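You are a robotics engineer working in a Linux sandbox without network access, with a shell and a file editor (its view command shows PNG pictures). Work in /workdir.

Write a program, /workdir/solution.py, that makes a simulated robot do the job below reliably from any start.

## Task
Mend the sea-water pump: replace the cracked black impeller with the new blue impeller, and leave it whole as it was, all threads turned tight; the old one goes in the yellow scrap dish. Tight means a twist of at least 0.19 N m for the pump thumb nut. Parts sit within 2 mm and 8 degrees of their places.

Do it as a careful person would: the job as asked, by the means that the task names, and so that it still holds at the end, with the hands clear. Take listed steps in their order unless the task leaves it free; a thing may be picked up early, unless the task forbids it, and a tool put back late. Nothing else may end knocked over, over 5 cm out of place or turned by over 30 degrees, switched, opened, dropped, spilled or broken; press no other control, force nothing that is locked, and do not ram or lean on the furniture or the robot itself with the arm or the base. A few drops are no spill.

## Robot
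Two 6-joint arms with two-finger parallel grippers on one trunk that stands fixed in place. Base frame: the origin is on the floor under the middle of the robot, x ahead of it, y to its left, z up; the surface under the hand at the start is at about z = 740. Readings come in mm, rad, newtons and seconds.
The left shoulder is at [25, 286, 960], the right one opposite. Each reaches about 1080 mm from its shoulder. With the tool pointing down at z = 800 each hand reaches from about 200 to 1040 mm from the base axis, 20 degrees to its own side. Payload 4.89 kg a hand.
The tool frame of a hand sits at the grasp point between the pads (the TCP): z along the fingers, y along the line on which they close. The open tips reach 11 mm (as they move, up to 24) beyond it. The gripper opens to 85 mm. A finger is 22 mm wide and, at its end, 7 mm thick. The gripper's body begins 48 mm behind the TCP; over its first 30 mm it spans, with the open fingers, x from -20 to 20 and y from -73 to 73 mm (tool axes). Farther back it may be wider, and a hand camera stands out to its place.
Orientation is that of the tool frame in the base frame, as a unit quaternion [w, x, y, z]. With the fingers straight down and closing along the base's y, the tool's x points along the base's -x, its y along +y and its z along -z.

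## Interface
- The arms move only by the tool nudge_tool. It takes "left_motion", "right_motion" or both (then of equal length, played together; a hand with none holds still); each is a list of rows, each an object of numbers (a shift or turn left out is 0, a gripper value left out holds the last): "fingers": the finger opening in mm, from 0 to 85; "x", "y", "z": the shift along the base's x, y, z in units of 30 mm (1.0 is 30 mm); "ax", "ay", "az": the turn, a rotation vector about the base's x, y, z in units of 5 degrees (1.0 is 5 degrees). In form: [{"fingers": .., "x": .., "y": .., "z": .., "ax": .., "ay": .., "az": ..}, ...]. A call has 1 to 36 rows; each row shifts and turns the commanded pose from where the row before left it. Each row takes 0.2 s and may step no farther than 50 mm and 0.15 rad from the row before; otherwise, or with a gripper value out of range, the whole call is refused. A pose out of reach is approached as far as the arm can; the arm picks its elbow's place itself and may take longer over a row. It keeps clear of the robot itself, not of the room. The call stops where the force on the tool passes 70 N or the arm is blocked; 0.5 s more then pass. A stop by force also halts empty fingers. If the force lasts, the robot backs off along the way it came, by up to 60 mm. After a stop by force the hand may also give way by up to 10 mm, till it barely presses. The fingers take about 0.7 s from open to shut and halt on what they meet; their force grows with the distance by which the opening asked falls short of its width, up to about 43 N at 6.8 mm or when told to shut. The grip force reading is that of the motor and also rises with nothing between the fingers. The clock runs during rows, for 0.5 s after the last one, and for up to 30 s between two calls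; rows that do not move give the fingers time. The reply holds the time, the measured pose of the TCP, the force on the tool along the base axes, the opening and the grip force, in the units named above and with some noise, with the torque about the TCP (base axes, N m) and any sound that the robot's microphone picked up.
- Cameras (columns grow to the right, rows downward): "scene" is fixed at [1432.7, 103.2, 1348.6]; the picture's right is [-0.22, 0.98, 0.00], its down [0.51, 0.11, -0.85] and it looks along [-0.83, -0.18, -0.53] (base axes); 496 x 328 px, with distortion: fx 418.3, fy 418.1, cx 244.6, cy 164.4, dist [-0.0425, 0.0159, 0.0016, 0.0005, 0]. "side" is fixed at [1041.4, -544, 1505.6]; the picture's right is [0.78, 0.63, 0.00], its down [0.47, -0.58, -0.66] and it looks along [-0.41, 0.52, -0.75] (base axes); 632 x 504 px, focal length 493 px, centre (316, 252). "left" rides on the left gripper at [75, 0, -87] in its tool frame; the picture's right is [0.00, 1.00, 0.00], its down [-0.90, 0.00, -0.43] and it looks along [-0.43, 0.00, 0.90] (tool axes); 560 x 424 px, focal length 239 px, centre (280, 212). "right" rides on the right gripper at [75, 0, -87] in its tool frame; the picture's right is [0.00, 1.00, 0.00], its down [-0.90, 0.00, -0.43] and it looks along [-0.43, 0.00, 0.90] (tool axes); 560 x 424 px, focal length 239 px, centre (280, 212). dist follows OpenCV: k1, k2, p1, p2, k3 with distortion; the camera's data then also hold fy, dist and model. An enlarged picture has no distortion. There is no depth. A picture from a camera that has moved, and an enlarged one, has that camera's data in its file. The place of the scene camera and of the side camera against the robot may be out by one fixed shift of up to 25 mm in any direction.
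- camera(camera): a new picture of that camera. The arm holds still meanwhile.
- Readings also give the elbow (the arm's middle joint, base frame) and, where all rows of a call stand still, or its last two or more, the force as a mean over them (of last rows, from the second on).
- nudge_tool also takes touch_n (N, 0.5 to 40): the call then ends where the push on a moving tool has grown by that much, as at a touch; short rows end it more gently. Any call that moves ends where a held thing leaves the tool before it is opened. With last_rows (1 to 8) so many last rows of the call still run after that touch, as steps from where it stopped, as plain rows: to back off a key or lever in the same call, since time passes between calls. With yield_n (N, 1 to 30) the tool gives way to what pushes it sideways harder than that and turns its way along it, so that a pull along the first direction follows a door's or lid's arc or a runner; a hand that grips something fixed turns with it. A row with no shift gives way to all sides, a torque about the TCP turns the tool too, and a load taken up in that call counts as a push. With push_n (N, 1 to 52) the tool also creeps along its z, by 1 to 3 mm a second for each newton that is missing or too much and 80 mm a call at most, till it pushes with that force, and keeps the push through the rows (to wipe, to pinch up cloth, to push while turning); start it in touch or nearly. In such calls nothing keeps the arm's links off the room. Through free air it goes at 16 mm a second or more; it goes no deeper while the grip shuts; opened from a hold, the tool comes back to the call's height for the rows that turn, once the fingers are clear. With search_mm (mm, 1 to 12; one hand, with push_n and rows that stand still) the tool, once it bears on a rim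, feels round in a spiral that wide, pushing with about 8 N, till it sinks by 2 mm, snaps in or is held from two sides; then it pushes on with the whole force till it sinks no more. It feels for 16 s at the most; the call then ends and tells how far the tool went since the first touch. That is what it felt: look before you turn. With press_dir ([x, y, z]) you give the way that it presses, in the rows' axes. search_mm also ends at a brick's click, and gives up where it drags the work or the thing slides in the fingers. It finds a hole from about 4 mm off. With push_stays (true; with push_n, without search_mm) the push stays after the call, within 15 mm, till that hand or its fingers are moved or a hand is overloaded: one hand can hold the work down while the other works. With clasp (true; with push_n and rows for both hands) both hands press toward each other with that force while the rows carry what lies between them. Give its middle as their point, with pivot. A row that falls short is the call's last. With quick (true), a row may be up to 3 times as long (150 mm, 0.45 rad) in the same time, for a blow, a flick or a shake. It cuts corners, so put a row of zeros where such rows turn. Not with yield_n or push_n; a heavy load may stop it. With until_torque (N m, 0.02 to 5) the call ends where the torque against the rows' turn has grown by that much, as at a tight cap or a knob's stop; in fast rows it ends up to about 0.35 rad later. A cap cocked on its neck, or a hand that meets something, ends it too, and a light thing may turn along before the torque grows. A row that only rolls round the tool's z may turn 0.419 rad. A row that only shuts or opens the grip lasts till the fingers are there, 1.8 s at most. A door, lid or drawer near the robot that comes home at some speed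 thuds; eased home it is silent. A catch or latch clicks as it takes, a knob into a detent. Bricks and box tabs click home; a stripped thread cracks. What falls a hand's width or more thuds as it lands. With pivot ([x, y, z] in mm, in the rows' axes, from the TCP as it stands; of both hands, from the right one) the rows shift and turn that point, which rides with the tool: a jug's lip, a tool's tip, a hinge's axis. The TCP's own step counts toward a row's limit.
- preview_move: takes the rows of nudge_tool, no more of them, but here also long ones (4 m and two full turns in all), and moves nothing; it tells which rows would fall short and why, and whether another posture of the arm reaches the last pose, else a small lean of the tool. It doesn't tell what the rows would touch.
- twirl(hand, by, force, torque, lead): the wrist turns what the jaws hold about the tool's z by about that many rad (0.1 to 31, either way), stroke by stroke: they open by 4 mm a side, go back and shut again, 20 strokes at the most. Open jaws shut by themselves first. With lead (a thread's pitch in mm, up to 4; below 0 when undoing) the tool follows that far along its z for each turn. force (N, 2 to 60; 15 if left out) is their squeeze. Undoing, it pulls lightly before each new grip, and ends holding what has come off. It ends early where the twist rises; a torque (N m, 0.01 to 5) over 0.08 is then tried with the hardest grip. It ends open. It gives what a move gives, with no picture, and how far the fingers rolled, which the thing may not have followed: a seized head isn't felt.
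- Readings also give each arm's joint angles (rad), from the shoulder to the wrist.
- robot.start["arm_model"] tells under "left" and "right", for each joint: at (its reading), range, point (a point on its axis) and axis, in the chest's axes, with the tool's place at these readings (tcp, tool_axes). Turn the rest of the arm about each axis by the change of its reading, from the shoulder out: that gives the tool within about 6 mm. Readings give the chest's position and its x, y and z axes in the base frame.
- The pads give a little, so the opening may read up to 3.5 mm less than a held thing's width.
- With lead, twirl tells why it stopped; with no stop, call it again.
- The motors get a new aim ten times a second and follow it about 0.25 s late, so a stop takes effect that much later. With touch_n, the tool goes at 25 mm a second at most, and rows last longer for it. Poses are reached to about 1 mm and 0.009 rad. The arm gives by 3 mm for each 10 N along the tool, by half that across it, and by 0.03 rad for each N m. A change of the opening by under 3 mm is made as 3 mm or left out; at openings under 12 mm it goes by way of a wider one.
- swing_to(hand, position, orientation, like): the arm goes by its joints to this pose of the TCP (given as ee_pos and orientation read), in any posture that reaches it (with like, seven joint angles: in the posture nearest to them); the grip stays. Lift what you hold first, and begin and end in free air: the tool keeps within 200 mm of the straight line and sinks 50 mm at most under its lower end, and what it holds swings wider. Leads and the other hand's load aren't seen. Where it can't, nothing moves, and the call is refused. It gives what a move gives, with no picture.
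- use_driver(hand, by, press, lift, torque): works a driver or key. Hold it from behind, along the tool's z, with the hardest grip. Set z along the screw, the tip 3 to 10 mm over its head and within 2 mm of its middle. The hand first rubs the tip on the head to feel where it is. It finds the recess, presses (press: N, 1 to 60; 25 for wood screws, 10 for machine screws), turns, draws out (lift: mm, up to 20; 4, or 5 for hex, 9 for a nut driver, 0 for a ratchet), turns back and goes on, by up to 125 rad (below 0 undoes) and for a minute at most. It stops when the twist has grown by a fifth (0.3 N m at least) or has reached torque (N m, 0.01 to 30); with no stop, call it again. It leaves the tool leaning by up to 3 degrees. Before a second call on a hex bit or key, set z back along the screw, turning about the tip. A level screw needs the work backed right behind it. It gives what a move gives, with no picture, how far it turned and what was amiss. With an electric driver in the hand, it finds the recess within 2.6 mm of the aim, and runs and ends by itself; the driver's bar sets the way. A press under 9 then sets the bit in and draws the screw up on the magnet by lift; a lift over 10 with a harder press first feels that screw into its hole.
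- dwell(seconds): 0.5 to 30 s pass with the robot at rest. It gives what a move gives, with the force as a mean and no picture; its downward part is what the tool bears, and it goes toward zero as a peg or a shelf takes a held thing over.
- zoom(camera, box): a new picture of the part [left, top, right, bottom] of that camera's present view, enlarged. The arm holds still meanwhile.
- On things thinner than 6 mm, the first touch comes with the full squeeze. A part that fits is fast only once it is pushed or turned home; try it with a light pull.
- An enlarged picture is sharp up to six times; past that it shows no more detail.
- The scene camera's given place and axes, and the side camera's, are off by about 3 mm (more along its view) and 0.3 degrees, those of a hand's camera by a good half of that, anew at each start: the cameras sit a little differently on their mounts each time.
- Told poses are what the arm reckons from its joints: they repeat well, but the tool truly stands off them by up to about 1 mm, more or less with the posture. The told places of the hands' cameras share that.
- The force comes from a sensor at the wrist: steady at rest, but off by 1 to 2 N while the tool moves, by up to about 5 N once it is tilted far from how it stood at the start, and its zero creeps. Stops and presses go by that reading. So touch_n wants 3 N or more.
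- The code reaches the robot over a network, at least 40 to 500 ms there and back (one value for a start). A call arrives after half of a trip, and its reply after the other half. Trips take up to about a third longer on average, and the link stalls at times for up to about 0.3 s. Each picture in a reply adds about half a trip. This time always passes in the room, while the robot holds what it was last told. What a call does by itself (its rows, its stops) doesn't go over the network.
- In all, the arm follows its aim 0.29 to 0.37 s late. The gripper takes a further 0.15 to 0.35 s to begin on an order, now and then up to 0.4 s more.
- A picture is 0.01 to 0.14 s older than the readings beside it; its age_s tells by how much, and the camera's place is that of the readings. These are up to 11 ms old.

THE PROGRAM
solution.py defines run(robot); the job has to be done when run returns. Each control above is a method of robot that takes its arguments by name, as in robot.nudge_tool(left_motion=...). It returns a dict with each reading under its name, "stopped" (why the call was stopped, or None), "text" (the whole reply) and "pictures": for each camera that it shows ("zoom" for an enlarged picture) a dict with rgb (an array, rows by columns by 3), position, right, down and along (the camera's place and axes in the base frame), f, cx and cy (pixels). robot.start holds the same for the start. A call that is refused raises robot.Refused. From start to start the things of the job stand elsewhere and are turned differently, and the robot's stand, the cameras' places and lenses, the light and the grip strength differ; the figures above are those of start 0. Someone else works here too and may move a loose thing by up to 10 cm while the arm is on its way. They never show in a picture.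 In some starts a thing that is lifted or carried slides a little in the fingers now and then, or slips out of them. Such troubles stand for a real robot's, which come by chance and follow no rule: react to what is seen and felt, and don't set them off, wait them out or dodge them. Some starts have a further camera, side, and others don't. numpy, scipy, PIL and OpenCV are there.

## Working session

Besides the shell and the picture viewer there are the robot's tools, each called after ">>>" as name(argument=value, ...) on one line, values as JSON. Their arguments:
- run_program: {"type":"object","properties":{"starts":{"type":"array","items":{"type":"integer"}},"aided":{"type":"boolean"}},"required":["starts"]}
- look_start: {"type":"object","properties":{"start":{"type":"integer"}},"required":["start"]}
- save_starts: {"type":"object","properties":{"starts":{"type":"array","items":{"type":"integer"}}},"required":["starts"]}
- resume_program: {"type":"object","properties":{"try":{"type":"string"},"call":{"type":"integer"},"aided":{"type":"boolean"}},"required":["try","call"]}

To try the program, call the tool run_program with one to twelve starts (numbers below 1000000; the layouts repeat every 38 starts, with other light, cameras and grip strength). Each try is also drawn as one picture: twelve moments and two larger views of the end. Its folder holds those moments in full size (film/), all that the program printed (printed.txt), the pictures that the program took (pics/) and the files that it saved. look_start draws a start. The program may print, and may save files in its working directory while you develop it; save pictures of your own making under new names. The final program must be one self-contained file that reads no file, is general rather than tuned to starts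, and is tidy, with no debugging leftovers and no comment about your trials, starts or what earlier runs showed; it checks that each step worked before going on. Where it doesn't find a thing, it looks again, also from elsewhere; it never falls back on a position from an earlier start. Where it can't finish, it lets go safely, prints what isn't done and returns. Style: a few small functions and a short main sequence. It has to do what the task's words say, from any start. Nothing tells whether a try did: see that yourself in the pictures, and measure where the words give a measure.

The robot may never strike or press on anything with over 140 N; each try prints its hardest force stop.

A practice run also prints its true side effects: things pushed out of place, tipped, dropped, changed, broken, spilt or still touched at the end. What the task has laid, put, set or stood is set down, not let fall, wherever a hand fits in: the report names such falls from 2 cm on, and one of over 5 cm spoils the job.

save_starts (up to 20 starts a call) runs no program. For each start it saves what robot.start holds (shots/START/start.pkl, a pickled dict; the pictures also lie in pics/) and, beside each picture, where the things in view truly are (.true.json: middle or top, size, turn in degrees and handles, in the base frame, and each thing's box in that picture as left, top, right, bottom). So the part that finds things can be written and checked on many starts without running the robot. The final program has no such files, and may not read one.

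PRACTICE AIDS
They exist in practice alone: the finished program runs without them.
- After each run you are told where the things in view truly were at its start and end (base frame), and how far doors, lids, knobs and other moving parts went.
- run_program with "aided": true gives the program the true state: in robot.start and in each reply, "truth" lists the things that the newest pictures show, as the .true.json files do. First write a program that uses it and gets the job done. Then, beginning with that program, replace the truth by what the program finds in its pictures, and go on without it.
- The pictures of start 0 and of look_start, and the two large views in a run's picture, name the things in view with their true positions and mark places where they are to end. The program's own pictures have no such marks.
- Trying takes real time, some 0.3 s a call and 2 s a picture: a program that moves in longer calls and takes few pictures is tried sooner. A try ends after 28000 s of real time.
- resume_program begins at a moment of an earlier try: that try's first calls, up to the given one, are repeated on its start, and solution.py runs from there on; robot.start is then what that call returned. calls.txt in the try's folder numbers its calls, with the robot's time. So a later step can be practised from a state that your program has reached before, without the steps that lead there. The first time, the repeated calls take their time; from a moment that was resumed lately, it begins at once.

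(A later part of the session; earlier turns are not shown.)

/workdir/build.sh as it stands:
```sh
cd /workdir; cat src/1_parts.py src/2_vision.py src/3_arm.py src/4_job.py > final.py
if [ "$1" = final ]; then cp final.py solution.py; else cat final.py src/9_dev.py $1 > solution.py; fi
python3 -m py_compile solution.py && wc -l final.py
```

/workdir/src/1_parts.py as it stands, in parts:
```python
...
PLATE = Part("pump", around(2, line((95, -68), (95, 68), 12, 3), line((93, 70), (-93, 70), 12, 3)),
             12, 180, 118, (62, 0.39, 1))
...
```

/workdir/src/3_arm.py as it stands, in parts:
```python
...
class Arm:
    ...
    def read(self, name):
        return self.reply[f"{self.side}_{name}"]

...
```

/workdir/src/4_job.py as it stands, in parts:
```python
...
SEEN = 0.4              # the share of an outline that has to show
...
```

```bash
cd /workdir && cat src/3_arm.py src/9_dev.py
```

```text
# ---------------------------------------------------------------- the arm

FLIP = moved([0, 0, 0, 0, 180, 0])      # from the tool's frame to the hand's, whose z points up
WRIST_RANGE = 160                       # either way
WRIST_OFFSET = 133                      # of the hand from the plane of its arm, inwards
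FINEST = np.array([1.15] * 3 + [0.52] * 3)      # the smallest shifts and turns that the arm makes


def roll(angle, step=23.5):
    """Rows that turn the hand about its axis; above 0 is the way that undoes a nut."""
    count = int(np.ceil(abs(angle) / step))
    return [{"az": float(angle / count / 5)} for _ in range(count)]


def gap(start, end):
    """The shift and the rotation vector from one pose to another, in the base's axes."""
    turn = Rotation.from_matrix(end[:3, :3] @ start[:3, :3].T)
    return np.r_[end[:3, 3] - start[:3, 3], turn.as_rotvec(degrees=True)]


def shifted(at, step):
    """The pose after a shift and a turn on the spot, in the base's axes."""
    out = moved(step) @ at
    out[:3, 3] = at[:3, 3] + step[:3]
    return out


class Arm:
    """One arm, used with the fingers pointing down."""
    KEYS = ("x", "y", "z", "ax", "ay", "az")
    UNITS = np.array([30, 30, 30, 5, 5, 5])

    def __init__(self, robot, side):
        self.robot, self.side = robot, side
        self.reply = dict(robot.start)
        self.base = np.array(robot.start["arm_model"][side]["point"][0][:2])
        self.aim = self.hand            # the commanded pose
        self.mount = np.eye(4)          # the correction to the camera's told pose
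        self.whole = View(robot.start["pictures"][side], self.mount)
        self.camera = np.linalg.inv(self.hand) @ self.whole.told

    def read(self, name):
        return self.reply[f"{self.side}_{name}"]

    @property
    def hand(self):
        tool = pose(*self.read("ee_pos"))
        tool[:3, :3] = Rotation.from_quat(np.roll(self.read("orientation"), -1)).as_matrix()
        return tool @ FLIP

    def distance(self, points):
        return np.linalg.norm(np.asarray(points)[..., :2] - self.base, axis=-1)

    def heading(self, at):
        """The hand's yaw at this place with the wrist in the middle of its range."""
        x, y = at[:2, 3] - self.base
        return np.degrees(np.arctan2(y, x) + np.sign(self.base[1]) * np.arcsin(WRIST_OFFSET / np.hypot(x, y)))

    def wrist(self, at):
        return wrap(yaw_of(at) - self.heading(at))

    def play(self, rows, **options):
        """Run the rows; gives the reason if they did not run to their end."""
        for first in range(0, len(rows), 36):
            batch = rows[first:first + 36]
            self.reply.update(self.robot.nudge_tool(**{f"{self.side}_motion": batch}, **options))
            if self.reply["stopped"] or "out of reach" in self.reply["text"]:
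                self.aim = self.hand
                return self.reply["stopped"] or "out of reach"
            for row in batch:
                self.aim = shifted(self.aim, self.UNITS * [row.get(key, 0) for key in self.KEYS])
        return None

    def move(self, target, step=45, fingers=None, **options):
        """Go straight to the target, in rows of this step; a large turn is made first, on the spot."""
        turn = self.heading(target) + self.wrist(target) - self.heading(self.aim) - self.wrist(self.aim)
        turn = turn if abs(turn) > 45 else 0
        way = gap(self.aim @ pose(yaw=turn), target)
        count = int(max(np.linalg.norm(way[:3]) / step, np.linalg.norm(way[3:]) / 8)) + 1
        rows = roll(turn) + [dict(zip(self.KEYS, (way / self.UNITS / count).tolist()))] * count
        if fingers is not None:
            rows[0] = {**rows[0], "fingers": fingers}
        return self.play(rows, **options)

    def trim(self, target):
        """Take note of what the hand is off a target that it went to, so that later moves make up for it."""
        self.aim = shifted(target, np.round(gap(target, self.hand) / FINEST / 1.1) * FINEST)

    def rise(self, z, **options):
        return self.move(pose(*self.aim[:2, 3], z, yaw_of(self.aim)), **options)

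    def grip(self, opening):
        self.play([{"fingers": opening}])

    def look(self, at=None, radius=0.0):
        """A picture of the hand's camera, enlarged to the circle of this radius round a point if one is given."""
        if at is None:
            self.reply.update(self.robot.camera(camera=self.side))
            return View(self.reply["pictures"][self.side], self.mount)
        pixels = self.whole.project(arc(radius, 0)[:, :3] + at, self.hand @ self.camera)
        size = np.array(self.whole.rgb.shape[1::-1])
        half = size / 2 * np.clip((np.ptp(pixels, axis=0) / size).max(), 1 / 6, 0.95)
        middle = np.clip((pixels.max(0) + pixels.min(0)) / 2, half, size - half)
        self.reply.update(self.robot.zoom(camera=self.side, box=np.r_[middle - half, middle + half].round(1).tolist()))
        return View(self.reply["pictures"]["zoom"], self.mount)



# ================= development logging (not part of the final program)
import time as _t, functools as _f, traceback as _tb, builtins as _b, pickle as _pk
np.set_printoptions(precision=2,suppress=True,linewidth=200)
_log=open('log.txt','w'); _S=dict(d=0,n=0,t=0,truth={})
def _L(*a): _log.write(f"{_S['n']:4d} {_S['t']:6.1f} "+' '*_S['d']+' '.join(map(str,a))+'\n'); _log.flush()
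def _d(x):
    if isinstance(x,np.ndarray) and x.shape==(4,4): return f"<{x[0,3]:.1f} {x[1,3]:.1f} {x[2,3]:.1f} y{yaw_of(x):.1f}"+(f" t{tilt_of(x):.1f}>" if tilt_of(x)>.05 else ">")
    if isinstance(x,Item): return x.part.name+(str(_S['job'].nuts.index(x)) if x.part is NUT else '')
    if isinstance(x,Part): return x.name
    if isinstance(x,(float,np.floating)): return f"{x:.2f}"
    if isinstance(x,(tuple,list)): return '('+' '.join(map(_d,x))+')'
    if isinstance(x,(View,Job,Arm)): return ''
    if callable(x): return x.__name__
    return str(x)
def _wrapm(cls,name):
    fn=getattr(cls,name)
    @_f.wraps(fn)
    def g(self,*a,**k):
        _S['job']=self; _L('>',name,*map(_d,a)); _S['d']+=1
        try: r=fn(self,*a,**k)
        finally: _S['d']-=1
        ex=''
        if name in('find_pump','calibrate','slide_pump'): ex='pump '+_d(self.pump)
        if name=='calibrate': ex+=f" mount {gap(np.eye(4),self.arm.mount)} off {_d(self.plate_offset)}"
        if name in('check_hold','grasp'): ex='held '+(_d(a[0].held) if a[0].held is not None else '-')
        if name=='plan_spots': ex=' '.join(_d(k_)+_d(v) for k_,v in self.spots.items())
        _L('<',name,_d(r),ex)
        if name in('bring','calibrate','pick_up','set_down','install','tighten','slide_pump'):
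            try: _pk.dump({k_:v for k_,v in _state(self).items()},open(f"state_{_S['n']}.pkl",'wb'))
            except Exception as e: _L('nostate',e)
        return r
    setattr(cls,name,g)
def _state(j):
    return dict(side=j.arm.side,mount=j.arm.mount,aim=j.arm.aim,pump=j.pump,plate_offset=j.plate_offset,home=j.home,dish=getattr(j,'dish',None),
        items=[(i.at,i.held,j.spots.get(i)) for i in j.nuts+[j.cover,j.chamber,j.old,j.new]])
for _n,_v in list(vars(Job).items()):
    if callable(_v) and not isinstance(_v,staticmethod) and not _n.startswith('_') and _n not in ('travel','holding','over_pump','over_nut','sightings','stand_aside','see','see_nuts','hand_for'): _wrapm(Job,_n)
_match=match
def match(view,part,levels,centre,radius,*a,**k):
    t=_t.process_time(); r=_match(view,part,levels,centre,radius,*a,**k); _L('match',part.name,'r',round(radius),_d(r),f'{_t.process_time()-t:.1f}s'); return r
_fit=fit
def fit(view,part,guess,spread):
    r=_fit(view,part,guess,spread)
    if spread is GRIPPED: _L('fit',_d(guess),_d(r),gap(guess,r[0]))
    return r
class _Robot:
    def __init__(s,r): s._r=r; s.start=r.start; s.Refused=r.Refused; s.tr(r.start)
    def tr(s,r):
        for t in r.get('truth',[]) or []:
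            if 'centre' not in t: continue
            old=_S['truth'].setdefault(t['name'],[]); key=(*map(int,t['centre']),int(t['yaw']),int(t['tilt']))
            if not any(np.abs(np.subtract(key[:3],o[:3])).max()<1.5 and abs(wrap(key[3]-o[3]))<3 and abs(key[4]-o[4])<2 for o in old[-(6 if 'nut' in t['name'] else 1):]):
                old.append(key); _L('   TRUE',t['name'],key)
    def __getattr__(s,name):
        fn=getattr(s._r,name)
        def g(**k):
            r=fn(**k); _S['n']+=1; _S['t']=r.get('time_s',_S['t'])
            if name not in('camera','zoom'):
                h='left' if 'left_motion' in k or k.get('hand')=='left' else 'right'; rows=k.get(h+'_motion',[])
                fs=[x['fingers'] for x in rows if 'fingers' in x]; opt={a:b for a,b in k.items() if 'motion' not in a}
                q=r[h+'_orientation']; R=Rotation.from_quat(np.roll(q,-1)).as_matrix()@FLIP[:3,:3]
                extra=[l[:70] for l in r['text'].split('\n') if l and not l.startswith(('left_','right_','chest','time_s','left joints','right joints','truth','stopped'))]
                _L('.',h[0],len(rows),fs or '',opt or '',np.array(r[h+'_ee_pos']).round(1).tolist(),f"y{np.degrees(np.arctan2(R[1,0],R[0,0])):.1f} F{r[h+'_ft_force']} T{r[h+'_ft_torque'][2]} w{r[h+'_width']} g{r[h+'_grasp_force']}",'STOP '+r['stopped'].split('): ')[-1][:34] if r['stopped'] else '',extra or '')
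            s.tr(r); return r
        return g
_run=run
def print(*a): _L(*a); _b.print(*a)
def run(robot):
    try: _run(_Robot(robot))
    except Exception: _L(_tb.format_exc()); _b.print(_tb.format_exc()[-400:])
```

```bash
cd /workdir && cat src/4_job.py
```

```text
# ---------------------------------------------------------------- the job

TABLE, MAT, PLATE_TOP, DISH_FLOOR = 740.0, 749.0, 761.0, 753.0
CLEAR = 890.0           # the hand's height at which what it holds clears the pump
REACH = 896.0           # from the arm's base, at that height
STUDS = (150, 270, 30)  # their directions from the pump's axis
STUD_CIRCLE = 39.0
NUT_TURNS = 6.2         # from the start of the thread to the seat, at 1 mm a turn
TWIST = 0.3             # N m; the nuts are turned this tight
SEEN = 0.4              # the share of an outline that has to show


@dataclass(eq=False)
class Item:
    """One loose part of the pump."""
    part: Part
    seat: np.ndarray            # its place, in the pump's frame
    entry: float                # how far over that it first meets the studs or the shaft
    at: np.ndarray = None       # where it lies; None while it is on its seat
    held: np.ndarray = None     # its pose in the hand


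class Job:
    """The steps of the repair, and what is known of the things."""

    def __init__(self, robot):
        self.arms = {side: Arm(robot, side) for side in ("left", "right")}
        self.arm = self.arms["right"]
        self.pump = None                # the pose of the pump: on the mat, under its axis
        self.plate_offset = np.eye(4)   # from where its plate appears to where its studs are
        self.home = None                # where the pump stood, if it had to be pulled closer
        self.nuts = [Item(NUT, pose(yaw=angle) @ pose(STUD_CIRCLE, 0, 77, -angle), 11) for angle in STUDS]
        self.cover = Item(COVER, pose(z=72), 16)
        self.chamber = Item(CHAMBER, pose(z=46), 42)
        self.old = Item(OLD_IMPELLER, pose(z=46), 22)
        self.new = Item(NEW_IMPELLER, pose(z=46), 22)
        self.spots = {}                 # where each item is laid aside

    # ------------------------------------------------------------ getting about

    def travel(self, target, fingers=None, step=45):
        """Go up, across and down to the target."""
        arm = self.arm
        height = max(CLEAR, target[2, 3])
        if arm.aim[2, 3] < height - 3 and apart(arm.aim, target) > 3:
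            arm.rise(height, step=step)
        if target[2, 3] < arm.aim[2, 3] - 3 and apart(arm.aim, target) > 3:
            arm.move(pose(*target[:2, 3], arm.aim[2, 3], yaw_of(target)), step, fingers)
        stop = arm.move(target, step, fingers)
        if stop and "left the tool" in stop:
            arm.move(target, step, fingers)

    def stand_aside(self, arm):
        arm.rise(max(arm.aim[2, 3], 1100))
        arm.move(pose(420, arm.base[1] * 1.15, 1100))

    def over_pump(self):
        return pose(*self.pump[:2, 3], CLEAR, wrap(yaw_of(self.pump), 180))

    # ------------------------------------------------------------ finding things

    def sightings(self, part, levels, fingers=85):
        """Look round from one place after another, and give each pose where the part may be."""
        x, y = (750, -40) if self.pump is None else self.pump[:2, 3]
        for dx, dy, z in ((-130, 30, 1030), (-290, 0, 1030), (-130, 70, 920), (-130, 0, 920), (-40, 90, 920),
                          (-260, 70, 920), (-260, 0, 920), (-20, 0, 960), (-130, 30, 1130)):
            self.travel(pose(x + dx, y + dy, z), fingers)
            view = self.arm.look()
            at, share = match(view, part, levels, view.camera[:2, 3] + [0.2 * (z - MAT), 0], z - MAT - 20)
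            if share > 0.7 * SEEN:
                yield at

    def find_pump(self):
        """Measure the pump's pose by its plate, from over its axis."""
        guesses = self.sightings(PLATE, [MAT], None)
        guess = self.pump if self.pump is not None else next(guesses, None)
        for _ in range(8):
            if guess is None:
                break
            self.pump = guess
            self.travel(self.over_pump())
            view = self.arm.look(place(guess, [0, 0, PLATE.face]), 125)
            at, share = match(view, PLATE, [MAT], guess[:2, 3], 25)
            if share < SEEN:
                guess = next(guesses, None)
            else:
                at = self.pump = turned_like(at, yaw_of(guess), 180) @ self.plate_offset
                if apart(at, guess) < 3:
                    return
                guess = at
            if guess is not None:
                guess = turned_like(guess, yaw_of(self.pump), 180)
        raise Trouble("the pump is not to be found")

    def see(self, part, near, levels=None, radius=12, spread=UPRIGHT):
        """The part's pose in an enlarged picture from where the hand is, or None."""
        view = self.arm.look(place(near, [0, 0, part.face]), part.radius + radius)
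        at, share = match(view, part, levels or [near[2, 3]], near[:2, 3], radius, spread)
        return turned_like(at, yaw_of(near), part.period) if share > SEEN else None

    def find(self, part, last, levels):
        """The pose of a part that stands on one of the levels: where it last was, or wherever it is now."""
        for guess in chain([] if last is None else [last], self.sightings(part, levels)):
            self.travel(pose(*guess[:2, 3], guess[2, 3] + part.face + 55), fingers=85)
            at = self.see(part, guess, levels, 20, LEVEL)
            if at is not None:
                return at if last is None else turned_like(at, yaw_of(last), part.period)
        raise Trouble(f"the {part.name} is not to be found")

    def lift_off_seat(self, item):
        """How far over its seat the item is, if it is on its studs or shaft; else None."""
        self.find_pump()
        seat = self.pump @ item.seat
        at = self.see(item.part, seat, [seat[2, 3], seat[2, 3] + 6], 6)
        if at is None or apart(at, seat) > 3 or item.part is not NUT and abs(wrap(yaw_of(at) - yaw_of(seat))) > 8:
            return None
        return at[2, 3] - seat[2, 3]

    # ------------------------------------------------------------ setting up

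    def set_up(self):
        """Find the pump, choose the nearer arm, and bring the pump within its reach."""
        self.stand_aside(self.arms["left"])
        self.pump = next(self.sightings(PLATE, [MAT]), None)
        if self.pump is None:
            raise Trouble("the pump is not to be found")
        self.pump = turned_like(self.pump, 0, 180)
        nearer = min(self.arms.values(), key=lambda arm: arm.distance(self.pump[:3, 3]))
        if nearer is not self.arm:
            self.stand_aside(self.arm)
            self.arm = nearer
        self.arm.grip(85)
        self.find_pump()
        self.calibrate()
        self.pull_within_reach()

    def see_nuts(self):
        """A picture of the closed pump, and the pixels of the middles of its nuts' tops."""
        view = self.arm.look(place(self.pump, [0, 0, 92]), 62)
        for pump in (self.pump, self.pump @ pose(yaw=180)):
            seats = [pump @ nut.seat for nut in self.nuts]
            found = [match(view, NUT, [seat[2, 3]], seat[:2, 3], 12, UPRIGHT) for seat in seats]
            if min(share for _, share in found) > SEEN:
                self.pump = pump
                return view, view.project(np.array([place(at, [0, 0, NUT.face]) for at, _ in found]))
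        raise Trouble("the thumb nuts are not to be seen")

    def calibrate(self):
        """Work out how the camera sits on the hand, from pictures of the nuts with the wrist turned three ways."""
        arm, sights = self.arm, []
        for yaw in (100, -100, 0):
            arm.move(self.over_pump() @ pose(yaw=yaw))
            sights.append(self.see_nuts())
        tops = np.array([place(nut.seat, [0, 0, NUT.face]) for nut in self.nuts])

        def misses(values):
            nuts = place(self.pump @ pose(*values[6:8], 0, values[8]), tops)
            pixels = [view.project(nuts, view.told @ moved(values[:6])) - seen for view, seen in sights]
            return np.r_[np.ravel(pixels) / 0.4, values[:6] / [2, 2, 2, 0.2, 0.2, 0.2]]

        best = least_squares(misses, np.zeros(9))
        if np.abs(best.fun).max() > 8:
            raise Trouble("the pictures of the pump do not agree")
        arm.mount = moved(best.x[:6])
        studs = self.pump = self.pump @ pose(*best.x[6:8], 0, best.x[8])
        self.plate_offset = np.eye(4)
        self.find_pump()
        self.plate_offset = np.linalg.inv(self.pump) @ studs
        self.pump = studs

    def pull_within_reach(self):
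        """Slide the pump a little closer if its far nut is too far."""
        def excess():
            return max(self.arm.distance((self.pump @ nut.seat)[:3, 3]) for nut in self.nuts) - REACH

        if excess() > 0:
            self.home = self.pump
            way = self.arm.base - self.pump[:2, 3]
            self.slide_pump(self.pump[:2, 3] - [(excess() + 1) * np.linalg.norm(way) / abs(way[0]), 0])
            if excess() > 5:
                raise Trouble("the pump is out of reach")
            self.calibrate()

    def slide_pump(self, goal):
        """Slide the closed pump over the mat, holding it across its nearest nut and its knob."""
        arm = self.arm
        for _ in range(3):
            way = goal - self.pump[:2, 3]
            if np.linalg.norm(way) < 4:
                return
            angle = min(STUDS, key=lambda stud: np.cos(np.radians(stud + yaw_of(self.pump))))
            hold = turned_like(self.pump @ pose(yaw=angle) @ pose(20.4, 0, 100, 90), 0, 180)
            self.travel(pose(z=CLEAR - hold[2, 3]) @ hold, fingers=70)
            if not arm.move(hold, 5, touch_n=8):
                arm.grip(50)
                arm.move(pose(*way * (1 + 6 / np.linalg.norm(way))) @ hold, 3)
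                arm.move(pose(*arm.hand[:2, 3], hold[2, 3], yaw_of(hold)), 3)
                arm.grip(70)
            self.pump = pose(*(arm.hand - hold)[:2, 3]) @ self.pump
            arm.rise(CLEAR)
            self.find_pump()

    def plan_spots(self, items, avoid=()):
        """Choose a free spot on the mat for each item, near the pump and on its left."""
        self.travel(pose(-130, 30, 1030 - MAT) @ pose(*self.pump[:3, 3]), fingers=None)
        top, points = self.arm.look().top_view(self.pump[:2, 3], MAT, 330, 3)
        offset = points[..., :2] - self.pump[:2, 3]
        away = np.linalg.norm(offset, axis=-1)
        mat = np.nanmedian(top[(away > 120) & (away < 140)], axis=0)
        free = (np.abs(blue_share(top) - blue_share(mat)) < 0.05) & (top.sum(-1) > 0.4 * mat.sum())
        free = cv2.medianBlur(free.astype(np.uint8), 3)
        taken = [(nut.at, NUT.radius) for nut in self.nuts if nut.at is not None] + [(at, 30) for at in avoid]
        bother = np.linalg.norm(offset - [-110, 50], axis=-1) + 10 * np.maximum(-20 - offset[..., 1], 0)
        bother[(self.arm.distance(points) > REACH) | (away < 120)] = np.inf
        for item in sorted(items, key=lambda item: -item.part.radius):
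            for at, radius in taken:
                free[np.linalg.norm(points[..., :2] - at[:2, 3], axis=-1) < radius] = 0
            room = 3 * cv2.distanceTransform(free, cv2.DIST_L2, 5) - item.part.radius
            best = np.unravel_index((bother + 20 * np.maximum(24 - room, 0)).argmin(), room.shape)
            if room[best] < 5:
                raise Trouble(f"there is no room to lay down the {item.part.name}")
            self.spots[item] = pose(*points[best], yaw_of(self.pump))
            taken.append((self.spots[item], item.part.radius))

    # ------------------------------------------------------------ handling parts

    def holding(self, part):
        return abs(self.arm.read("width") - part.fingers[2]) < 2.5

    def grasp(self, item, at):
        """Close the fingers on the item where it stands."""
        part, arm = item.part, self.arm
        turns = {NUT: 15, CHAMBER: 360}.get(part, part.period if item.at is not None else 180)
        options = [at @ pose(yaw=turn) for turn in range(0, 360, 360 if part is COVER else turns)]
        at = min(options, key=lambda option: abs(wrap(yaw_of(option @ part.hold) - arm.heading(option) / 10)))
        hold = at @ part.hold
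        hold = min((hold, hold @ pose(yaw=180)), key=lambda option: abs(arm.wrist(option)) // 120)
        self.travel(pose(z=max(28, item.entry + 4) if item.at is None else 28) @ hold, fingers=part.fingers[0])
        if arm.move(hold, 5, touch_n=6):
            return False
        arm.grip(part.fingers[1])
        item.held = np.linalg.inv(arm.hand) @ at
        item.held[1, 3] = (np.linalg.inv(hold) @ at)[1, 3]
        return self.holding(part)

    def pick_up(self, item):
        """Find the item, take it and lift it clear."""
        arm, lift = self.arm, None
        if item is not self.new or item.at is not None:
            if item.at is None or apart(item.at, self.pump @ item.seat) < 15:
                arm.grip(85)
                lift = self.lift_off_seat(item)
        if lift is None:
            item.at = self.find(item.part, item.at, [MAT, PLATE_TOP, TABLE])
            taken = self.grasp(item, item.at)
        elif item.part is NUT:
            taken = self.unscrew(item, lift)
        else:
            item.at = None
            taken = self.grasp(item, pose(z=lift) @ self.pump @ item.seat)
        if not taken:
            arm.grip(item.part.fingers[0])
        elif lift is not None:
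            item.at = self.pump @ item.seat
            arm.rise(min(arm.aim[2, 3] + item.entry + 3, CLEAR), step=5, touch_n=25)
        arm.rise(CLEAR, step=25)
        return taken and self.holding(item.part)

    def lower(self, item, goal, force=4):
        """Lower the held item onto the goal till it bears; gives how far over the goal it then is."""
        hold = self.hand_for(item, goal)
        self.arm.move(pose(z=0 if item.part.soft else -3) @ hold, 2, touch_n=force)
        return self.arm.hand[2, 3] - hold[2, 3]

    @staticmethod
    def hand_for(item, goal):
        """The upright pose of the hand that brings the held item to the goal."""
        hand = pose(yaw=yaw_of(goal) - yaw_of(item.held))
        return pose(*(goal[:3, 3] - place(hand, item.held[:3, 3]))) @ hand

    def set_down(self, item, goal):
        """Stand the held item on a level; False if it is lost on the way or something is under it."""
        arm = self.arm
        goal = pose(*goal[:3, 3], yaw_of(arm.aim @ item.held))
        self.travel(pose(z=30) @ self.hand_for(item, goal), step=30)
        if not self.holding(item.part):
            return False
        if not arm.move(pose(z=6) @ self.hand_for(item, goal), 5, touch_n=4):
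            self.lower(item, pose(z=-9 * (not item.part.soft)) @ goal)
        if arm.hand[2, 3] - self.hand_for(item, goal)[2, 3] > 12 and self.holding(item.part):
            arm.rise(CLEAR, step=25)
            return False
        kept = self.holding(item.part)
        arm.grip(item.part.fingers[0])
        arm.rise(arm.aim[2, 3] + 35, step=15)
        item.at = goal
        return kept

    def lay_aside(self, item):
        for _ in range(3):
            if item not in self.spots:
                self.plan_spots([item])
            if self.set_down(item, self.spots[item]):
                return True
            if not self.holding(item.part):
                return False
            self.plan_spots([item], [self.spots[item]])
        raise Trouble(f"the {item.part.name} cannot be laid down")

    def scrap(self, item):
        """Lay the held item in the dish, and see that it is there."""
        dish = self.dish = self.find_dish()
        if not self.set_down(item, pose(*dish[:2, 3], DISH_FLOOR)):
            return False
        self.arm.rise(DISH_FLOOR + 80)
        return self.see(item.part, item.at, radius=30) is not None

    def find_dish(self):
        for guess in chain([self.dish], self.sightings(DISH, [MAT, TABLE], None)):
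            self.travel(pose(*guess[:2, 3] + [45, 0], CLEAR), step=30)
            at = self.see(DISH, guess, radius=20, spread=LEVEL)
            if at is not None:
                return at
        raise Trouble("the scrap dish is not to be found")

    def check_hold(self, item):
        """Measure how the item sits in the fingers; False if it has slid too far to be fitted."""
        part, hand = item.part, self.arm.hand
        if part.soft:
            squash = self.arm.read("width") / (2 * part.radius)
            part = replace(part, outline=part.outline * [squash, 1, 1, 1, 1])
        guess = hand @ item.held
        view = self.arm.look(place(guess, [0, 0, part.face]), part.radius + 6)
        at, share = fit(view, part, guess, GRIPPED)
        if share < SEEN or np.abs(gap(guess, at)).max() > 2.5:
            return False
        item.held = np.linalg.inv(hand) @ at
        return True

    def install(self, item):
        """Put the held item on its studs or shaft, and see that it is on its seat."""
        arm = self.arm
        for _ in range(3):
            self.travel(self.over_pump(), step=25)
            self.find_pump()
            if not self.holding(item.part):
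                return False
            if not self.check_hold(item):
                self.lay_aside(item)
                return False
            seat = self.pump @ item.seat
            seat = turned_like(seat, yaw_of(arm.aim @ item.held), {NUT: 1e-3, NEW_IMPELLER: 180}.get(item.part, 360))
            for height in (item.entry + 9, item.entry + 3):
                above = self.hand_for(item, pose(z=height) @ seat)
                self.travel(above, step=15)
                arm.trim(above)
            left = self.lower(item, pose(z=NUT_TURNS - 1) @ seat if item.part is NUT else seat)
            if 2.5 < left < item.entry - 3 and item.part is not NUT:
                left = self.lower(item, seat, 15)
            if left < 2.5 or not self.holding(item.part):
                break
            arm.rise(CLEAR, step=15)
        else:
            self.lay_aside(item)
            return False
        if item.part is NUT:
            self.screw_on(seat)
        else:
            arm.grip(item.part.fingers[0])
        arm.rise(CLEAR, step=15)
        item.at = seat
        lift = self.lift_off_seat(item)
        if lift is None or lift > 2:
            return False
        item.at = None
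        return True

    def bring(self, item, put):
        """Pick the item up and put it away, taking it again if it gets lost or does not go home."""
        for _ in range(6):
            if self.pick_up(item) and put(item):
                return
        raise Trouble(f"the {item.part.name} could not be moved")

    # ------------------------------------------------------------ the nuts

    def over_nut(self, seat, wrist):
        """The hand's pose on a nut at which the turning fingers clear the knob."""
        at = pose(*seat[:2, 3], seat[2, 3] + 33)
        return at @ pose(yaw=self.arm.heading(at) + wrist)

    def unscrew(self, nut, lift):
        """Turn the nut off, pulling lightly, and end with it in the fingers."""
        arm, seat = self.arm, self.pump @ nut.seat
        hold = self.over_nut(seat, -WRIST_RANGE)
        self.travel(pose(*hold[:2, 3], CLEAR, yaw_of(arm.aim)), fingers=31)
        arm.move(pose(z=18) @ hold)
        arm.trim(pose(z=18) @ hold)
        if arm.move(hold, 4, touch_n=6):
            return False
        for stroke in range(11):
            unloaded = arm.read("ft_force")[2]
            arm.play([{"fingers": 17}, {"z": 0.08}] + roll(2 * WRIST_RANGE))
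            if not self.holding(NUT):
                return False
            if stroke >= NUT_TURNS - lift - 1.5 and arm.read("ft_force")[2] > unloaded - 2.5:
                nut.held = np.linalg.inv(arm.hand) @ pose(z=NUT_TURNS) @ seat
                if not arm.rise(hold[2, 3] + 8, step=1.5, touch_n=5):
                    return self.holding(NUT)
                arm.move(pose(z=2.4) @ self.over_nut(seat, WRIST_RANGE), 3)
            arm.play([{"fingers": 31}, {"z": -0.08}] + roll(-2 * WRIST_RANGE))
        raise Trouble("a thumb nut does not come off")

    def screw_on(self, seat):
        """Run the nut that is held on its stud down to its seat, with a light grip."""
        arm = self.arm
        turned = arm.wrist(arm.aim) + WRIST_RANGE
        arm.play([{"z": -0.03}] + roll(-turned))
        arm.grip(31)
        for _ in range(9):
            arm.move(self.over_nut(seat, arm.wrist(arm.aim)))
            arm.play(roll(WRIST_RANGE - arm.wrist(arm.aim)) + [{"fingers": 22}])
            stop = arm.play(roll(-2 * WRIST_RANGE) + [{"fingers": 31}], until_torque=0.13)
            turned += WRIST_RANGE - arm.wrist(arm.aim)
            if stop:
                arm.grip(31)
            if turned > 360 * (NUT_TURNS - 0.8 if stop else NUT_TURNS + 1):
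                return

    def tighten(self, nut):
        """Turn a nut with the hardest grip till its twist has twice reached what is wanted."""
        arm = self.arm
        self.find_pump()
        seat = self.pump @ nut.seat
        across = yaw_of(self.pump) + np.degrees(np.arctan2(nut.seat[1, 3], nut.seat[0, 3]))
        hold = turned_like(pose(*seat[:2, 3], seat[2, 3] + 29, across), arm.heading(seat), 180) @ pose(yaw=35)
        self.travel(pose(z=20) @ hold, fingers=31)
        arm.trim(pose(z=20) @ hold)
        reached = 0
        for _ in range(10):
            if arm.move(hold, 4, **({'touch_n': 8} if arm.aim[2, 3] > hold[2, 3] + 5 else {})):
                break
            arm.grip(0)
            if not self.holding(NUT):
                break
            stop = arm.play(roll(-70, 3.5), until_torque=TWIST)
            arm.grip(31)
            reached += bool(stop and "torque" in stop)
            if reached == 2:
                break
        arm.grip(31)
        arm.rise(CLEAR, step=15)
        lift = self.lift_off_seat(nut)
        return reached == 2 and lift is not None and lift < 2

    # ------------------------------------------------------------ the steps

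    def open_pump(self):
        parts = self.nuts + [self.cover, self.chamber]
        self.plan_spots(parts)
        for item in parts:
            self.bring(item, self.lay_aside)

    def scrap_old_impeller(self):
        self.dish = self.find(DISH, None, [MAT, TABLE])
        self.bring(self.old, self.scrap)

    def fit_new_impeller(self):
        self.bring(self.new, self.install)

    def close_pump(self):
        for item in [self.chamber, self.cover] + self.nuts[::-1]:
            self.bring(item, self.install)

    def tighten_nuts(self):
        for nut in self.nuts:
            if not any(self.tighten(nut) for _ in range(3)):
                raise Trouble("a thumb nut does not get tight")

    def finish(self):
        if self.home is not None:
            self.slide_pump(self.home[:2, 3])
        self.withdraw()

    def withdraw(self):
        self.arm.rise(max(self.arm.aim[2, 3], CLEAR), step=15)
        self.arm.move(pose(*self.arm.aim[:2, 3] - [200, 0], 1030), fingers=85)


def run(robot):
    job = Job(robot)
    steps = [("find the pump", job.set_up),
             ("open the pump", job.open_pump),
             ("scrap the old impeller", job.scrap_old_impeller),
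             ("fit the new impeller", job.fit_new_impeller),
             ("close the pump", job.close_pump),
             ("tighten the nuts", job.tighten_nuts),
             ("clear the hands", job.finish)]
    for number, (_, step) in enumerate(steps):
        try:
            step()
        except (Trouble, robot.Refused) as trouble:
            print(f"Stopped: {trouble}. Not done: {', '.join(name for name, _ in steps[number:])}.")
            return
    print("The pump is mended.")
```

```bash
cd /workdir && python3 - <<'E'
import re
p='src/4_job.py'; s=open(p).read()
s=s.replace("""        self.home = None                # where the pump stood, if it had to be pulled closer
""","""        self.home = None                # where the pump stood, if it had to be pulled closer
        self.dish = None
""")
s=s.replace("""            if share > 0.7 * SEEN:
                yield at
""","""            if share > (1.2 if part is PLATE else 0.7) * SEEN and (self.pump is None or at[1, 3] > y - 130):
                yield at
""")
open(p,'w').write(s)
E
sh build.sh; ls runs 2>/dev/null | tail -3; ls
```

```text
873 final.py
016_start3
017_start0
017_start3
__pycache__
a1.py
build.sh
d0.npy
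dev.py
e.py
final.py
g1.py
g2.py
g3.py
g4.py
g5.py
g6.py
g7.py
lg.sh
mont.py
pics
runs
shots
solution.py
src
start0
summ.py
v
vis0.py
vt.py
```

>>> run_program(starts=[0,1,12], aided=true)

```text
start 0: the program ran to its end; ended at 518 s after 255 calls; force stops 0; side effects: none; picture: runs/018_start0/film.png
truly, at the start (base frame, mm): new blue impeller middle [637.0, 30.0, 760.0], turned 3.0 degrees; pump chamber middle [795.0, -104.0, 808.0], turned 180.0 degrees; pump cover middle [795.0, -104.0, 830.0], turned 180.0 degrees; pump thumb nut middle [795.0, -134.0, 833.0], turned 180.0 degrees; pump thumb nut middle [829.0, -76.0, 833.0], turned 180.0 degrees; pump thumb nut middle [761.0, -76.0, 833.0], turned 180.0 degrees; yellow scrap dish inside top [495.0, -90.0, 753.0], turned 180.0 degrees; pump leaflet middle [833.0, -377.0, 873.0], turned 179.0 degrees; yellow scrap dish middle [495.0, -90.0, 761.0], turned 180.0 degrees; pump pedestal middle [795.0, -95.0, 793.0], turned 180.0 degrees
truly, at the end (base frame, mm): new blue impeller middle [799.0, -87.0, 820.0], turned -67.0 degrees; pump chamber middle [627.0, -71.0, 762.0], turned -180.0 degrees; pump cover middle [552.0, 23.0, 758.0], turned 180.0 degrees; pump thumb nut middle [739.0, 12.0, 756.0], turned -101.0 degrees; pump thumb nut middle [695.0, 55.0, 756.0], turned -101.0 degrees; pump thumb nut middle [688.0, 8.0, 756.0], turned -102.0 degrees; cracked black impeller middle [494.0, -91.0, 764.0], turned 90.0 degrees; yellow scrap dish inside top [495.0, -90.0, 753.0], turned 180.0 degrees; pump pedestal middle [796.0, -95.0, 793.0], turned 180.0 degrees; pump kit board middle [795.0, -70.0, 744.0], turned 180.0 degrees; yellow scrap dish middle [495.0, -90.0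, 761.0], turned 180.0 degrees
Stopped: the new impeller is not to be found. Not done: fit the new impeller, close the pump, tighten the nuts, clear the hands.

start 1: the program ran to its end; ended at 526 s after 285 calls; force stops 0; side effects: pm chamber is still touched; picture: runs/018_start1/film.png
truly, at the start (base frame, mm): new blue impeller middle [608.0, 174.0, 760.0], turned -136.0 degrees; pump chamber middle [795.0, 46.0, 808.0], turned 180.0 degrees; pump cover middle [795.0, 46.0, 830.0], turned 180.0 degrees; pump thumb nut middle [795.0, 16.0, 833.0], turned 180.0 degrees; pump thumb nut middle [829.0, 74.0, 833.0], turned 180.0 degrees; pump thumb nut middle [761.0, 74.0, 833.0], turned 180.0 degrees; yellow scrap dish inside top [495.0, 60.0, 753.0], turned 180.0 degrees; pump leaflet middle [760.0, -224.0, 873.0], turned -175.0 degrees
truly, at the end (base frame, mm): new blue impeller middle [794.0, 55.0, 806.0], turned -60.0 degrees; pump chamber middle [665.0, 85.0, 1118.0], turned 180.0 degrees; pump cover middle [691.0, 175.0, 758.0], turned -180.0 degrees; pump thumb nut middle [556.0, 151.0, 756.0], turned -102.0 degrees; pump thumb nut middle [827.0, 171.0, 756.0], turned -110.0 degrees; pump thumb nut middle [775.0, 174.0, 756.0], turned -102.0 degrees; cracked black impeller middle [495.0, 60.0, 764.0], turned -90.0 degrees; yellow scrap dish inside top [495.0, 60.0, 753.0], turned 180.0 degrees; pump pedestal middle [795.0, 55.0, 793.0], turned -180.0 degrees; pump kit board middle [795.0, 80.0, 744.0], turned 180.0 degrees; yellow scrap dish middle [495.0, 60.0, 761.0], turned 180.0 degrees; pump leaflet middle [760.0, -224.0, 873.0], turned -175.0 degrees
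Stopped: the pump is not to be found. Not done: close the pump, tighten the nuts, clear the hands.

start 12: the program ran to its end; ended at 661 s after 395 calls; force stops 0; side effects: none; picture: runs/018_start12/film.png
truly, at the start (base frame, mm): new blue impeller middle [741.0, 81.0, 760.0], turned -25.0 degrees; pump chamber middle [895.0, -104.0, 808.0], turned 180.0 degrees; pump cover middle [895.0, -104.0, 830.0], turned 180.0 degrees; pump thumb nut middle [895.0, -134.0, 833.0], turned 180.0 degrees; pump thumb nut middle [929.0, -76.0, 833.0], turned 180.0 degrees; pump thumb nut middle [861.0, -76.0, 833.0], turned 180.0 degrees; yellow scrap dish inside top [595.0, -90.0, 753.0], turned 180.0 degrees; yellow scrap dish middle [595.0, -90.0, 761.0], turned 180.0 degrees; pump leaflet middle [835.0, -374.0, 873.0], turned -176.0 degrees
truly, at the end (base frame, mm): new blue impeller middle [858.0, -121.0, 815.0], turned 12.0 degrees; pump chamber middle [684.0, 34.0, 762.0], turned 179.0 degrees; pump cover middle [811.0, 25.0, 758.0], turned 179.0 degrees; pump thumb nut middle [689.0, -119.0, 756.0], turned -150.0 degrees; pump thumb nut middle [610.0, 12.0, 756.0], turned -101.0 degrees; pump thumb nut middle [724.0, -84.0, 756.0], turned -101.0 degrees; cracked black impeller middle [597.0, -88.0, 764.0], turned 90.0 degrees; yellow scrap dish inside top [595.0, -91.0, 753.0], turned 180.0 degrees; pump pedestal middle [856.0, -97.0, 793.0], turned 179.0 degrees; yellow scrap dish middle [595.0, -91.0, 761.0], turned 180.0 degrees; pump kit board middle [895.0, -71.0, 744.0], turned 180.0 degrees; pump leaflet middle [835.0, -374.0, 873.0], turned -176.0 degrees
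Stopped: the new impeller is not to be found. Not done: fit the new impeller, close the pump, tighten the nuts, clear the hands.
```

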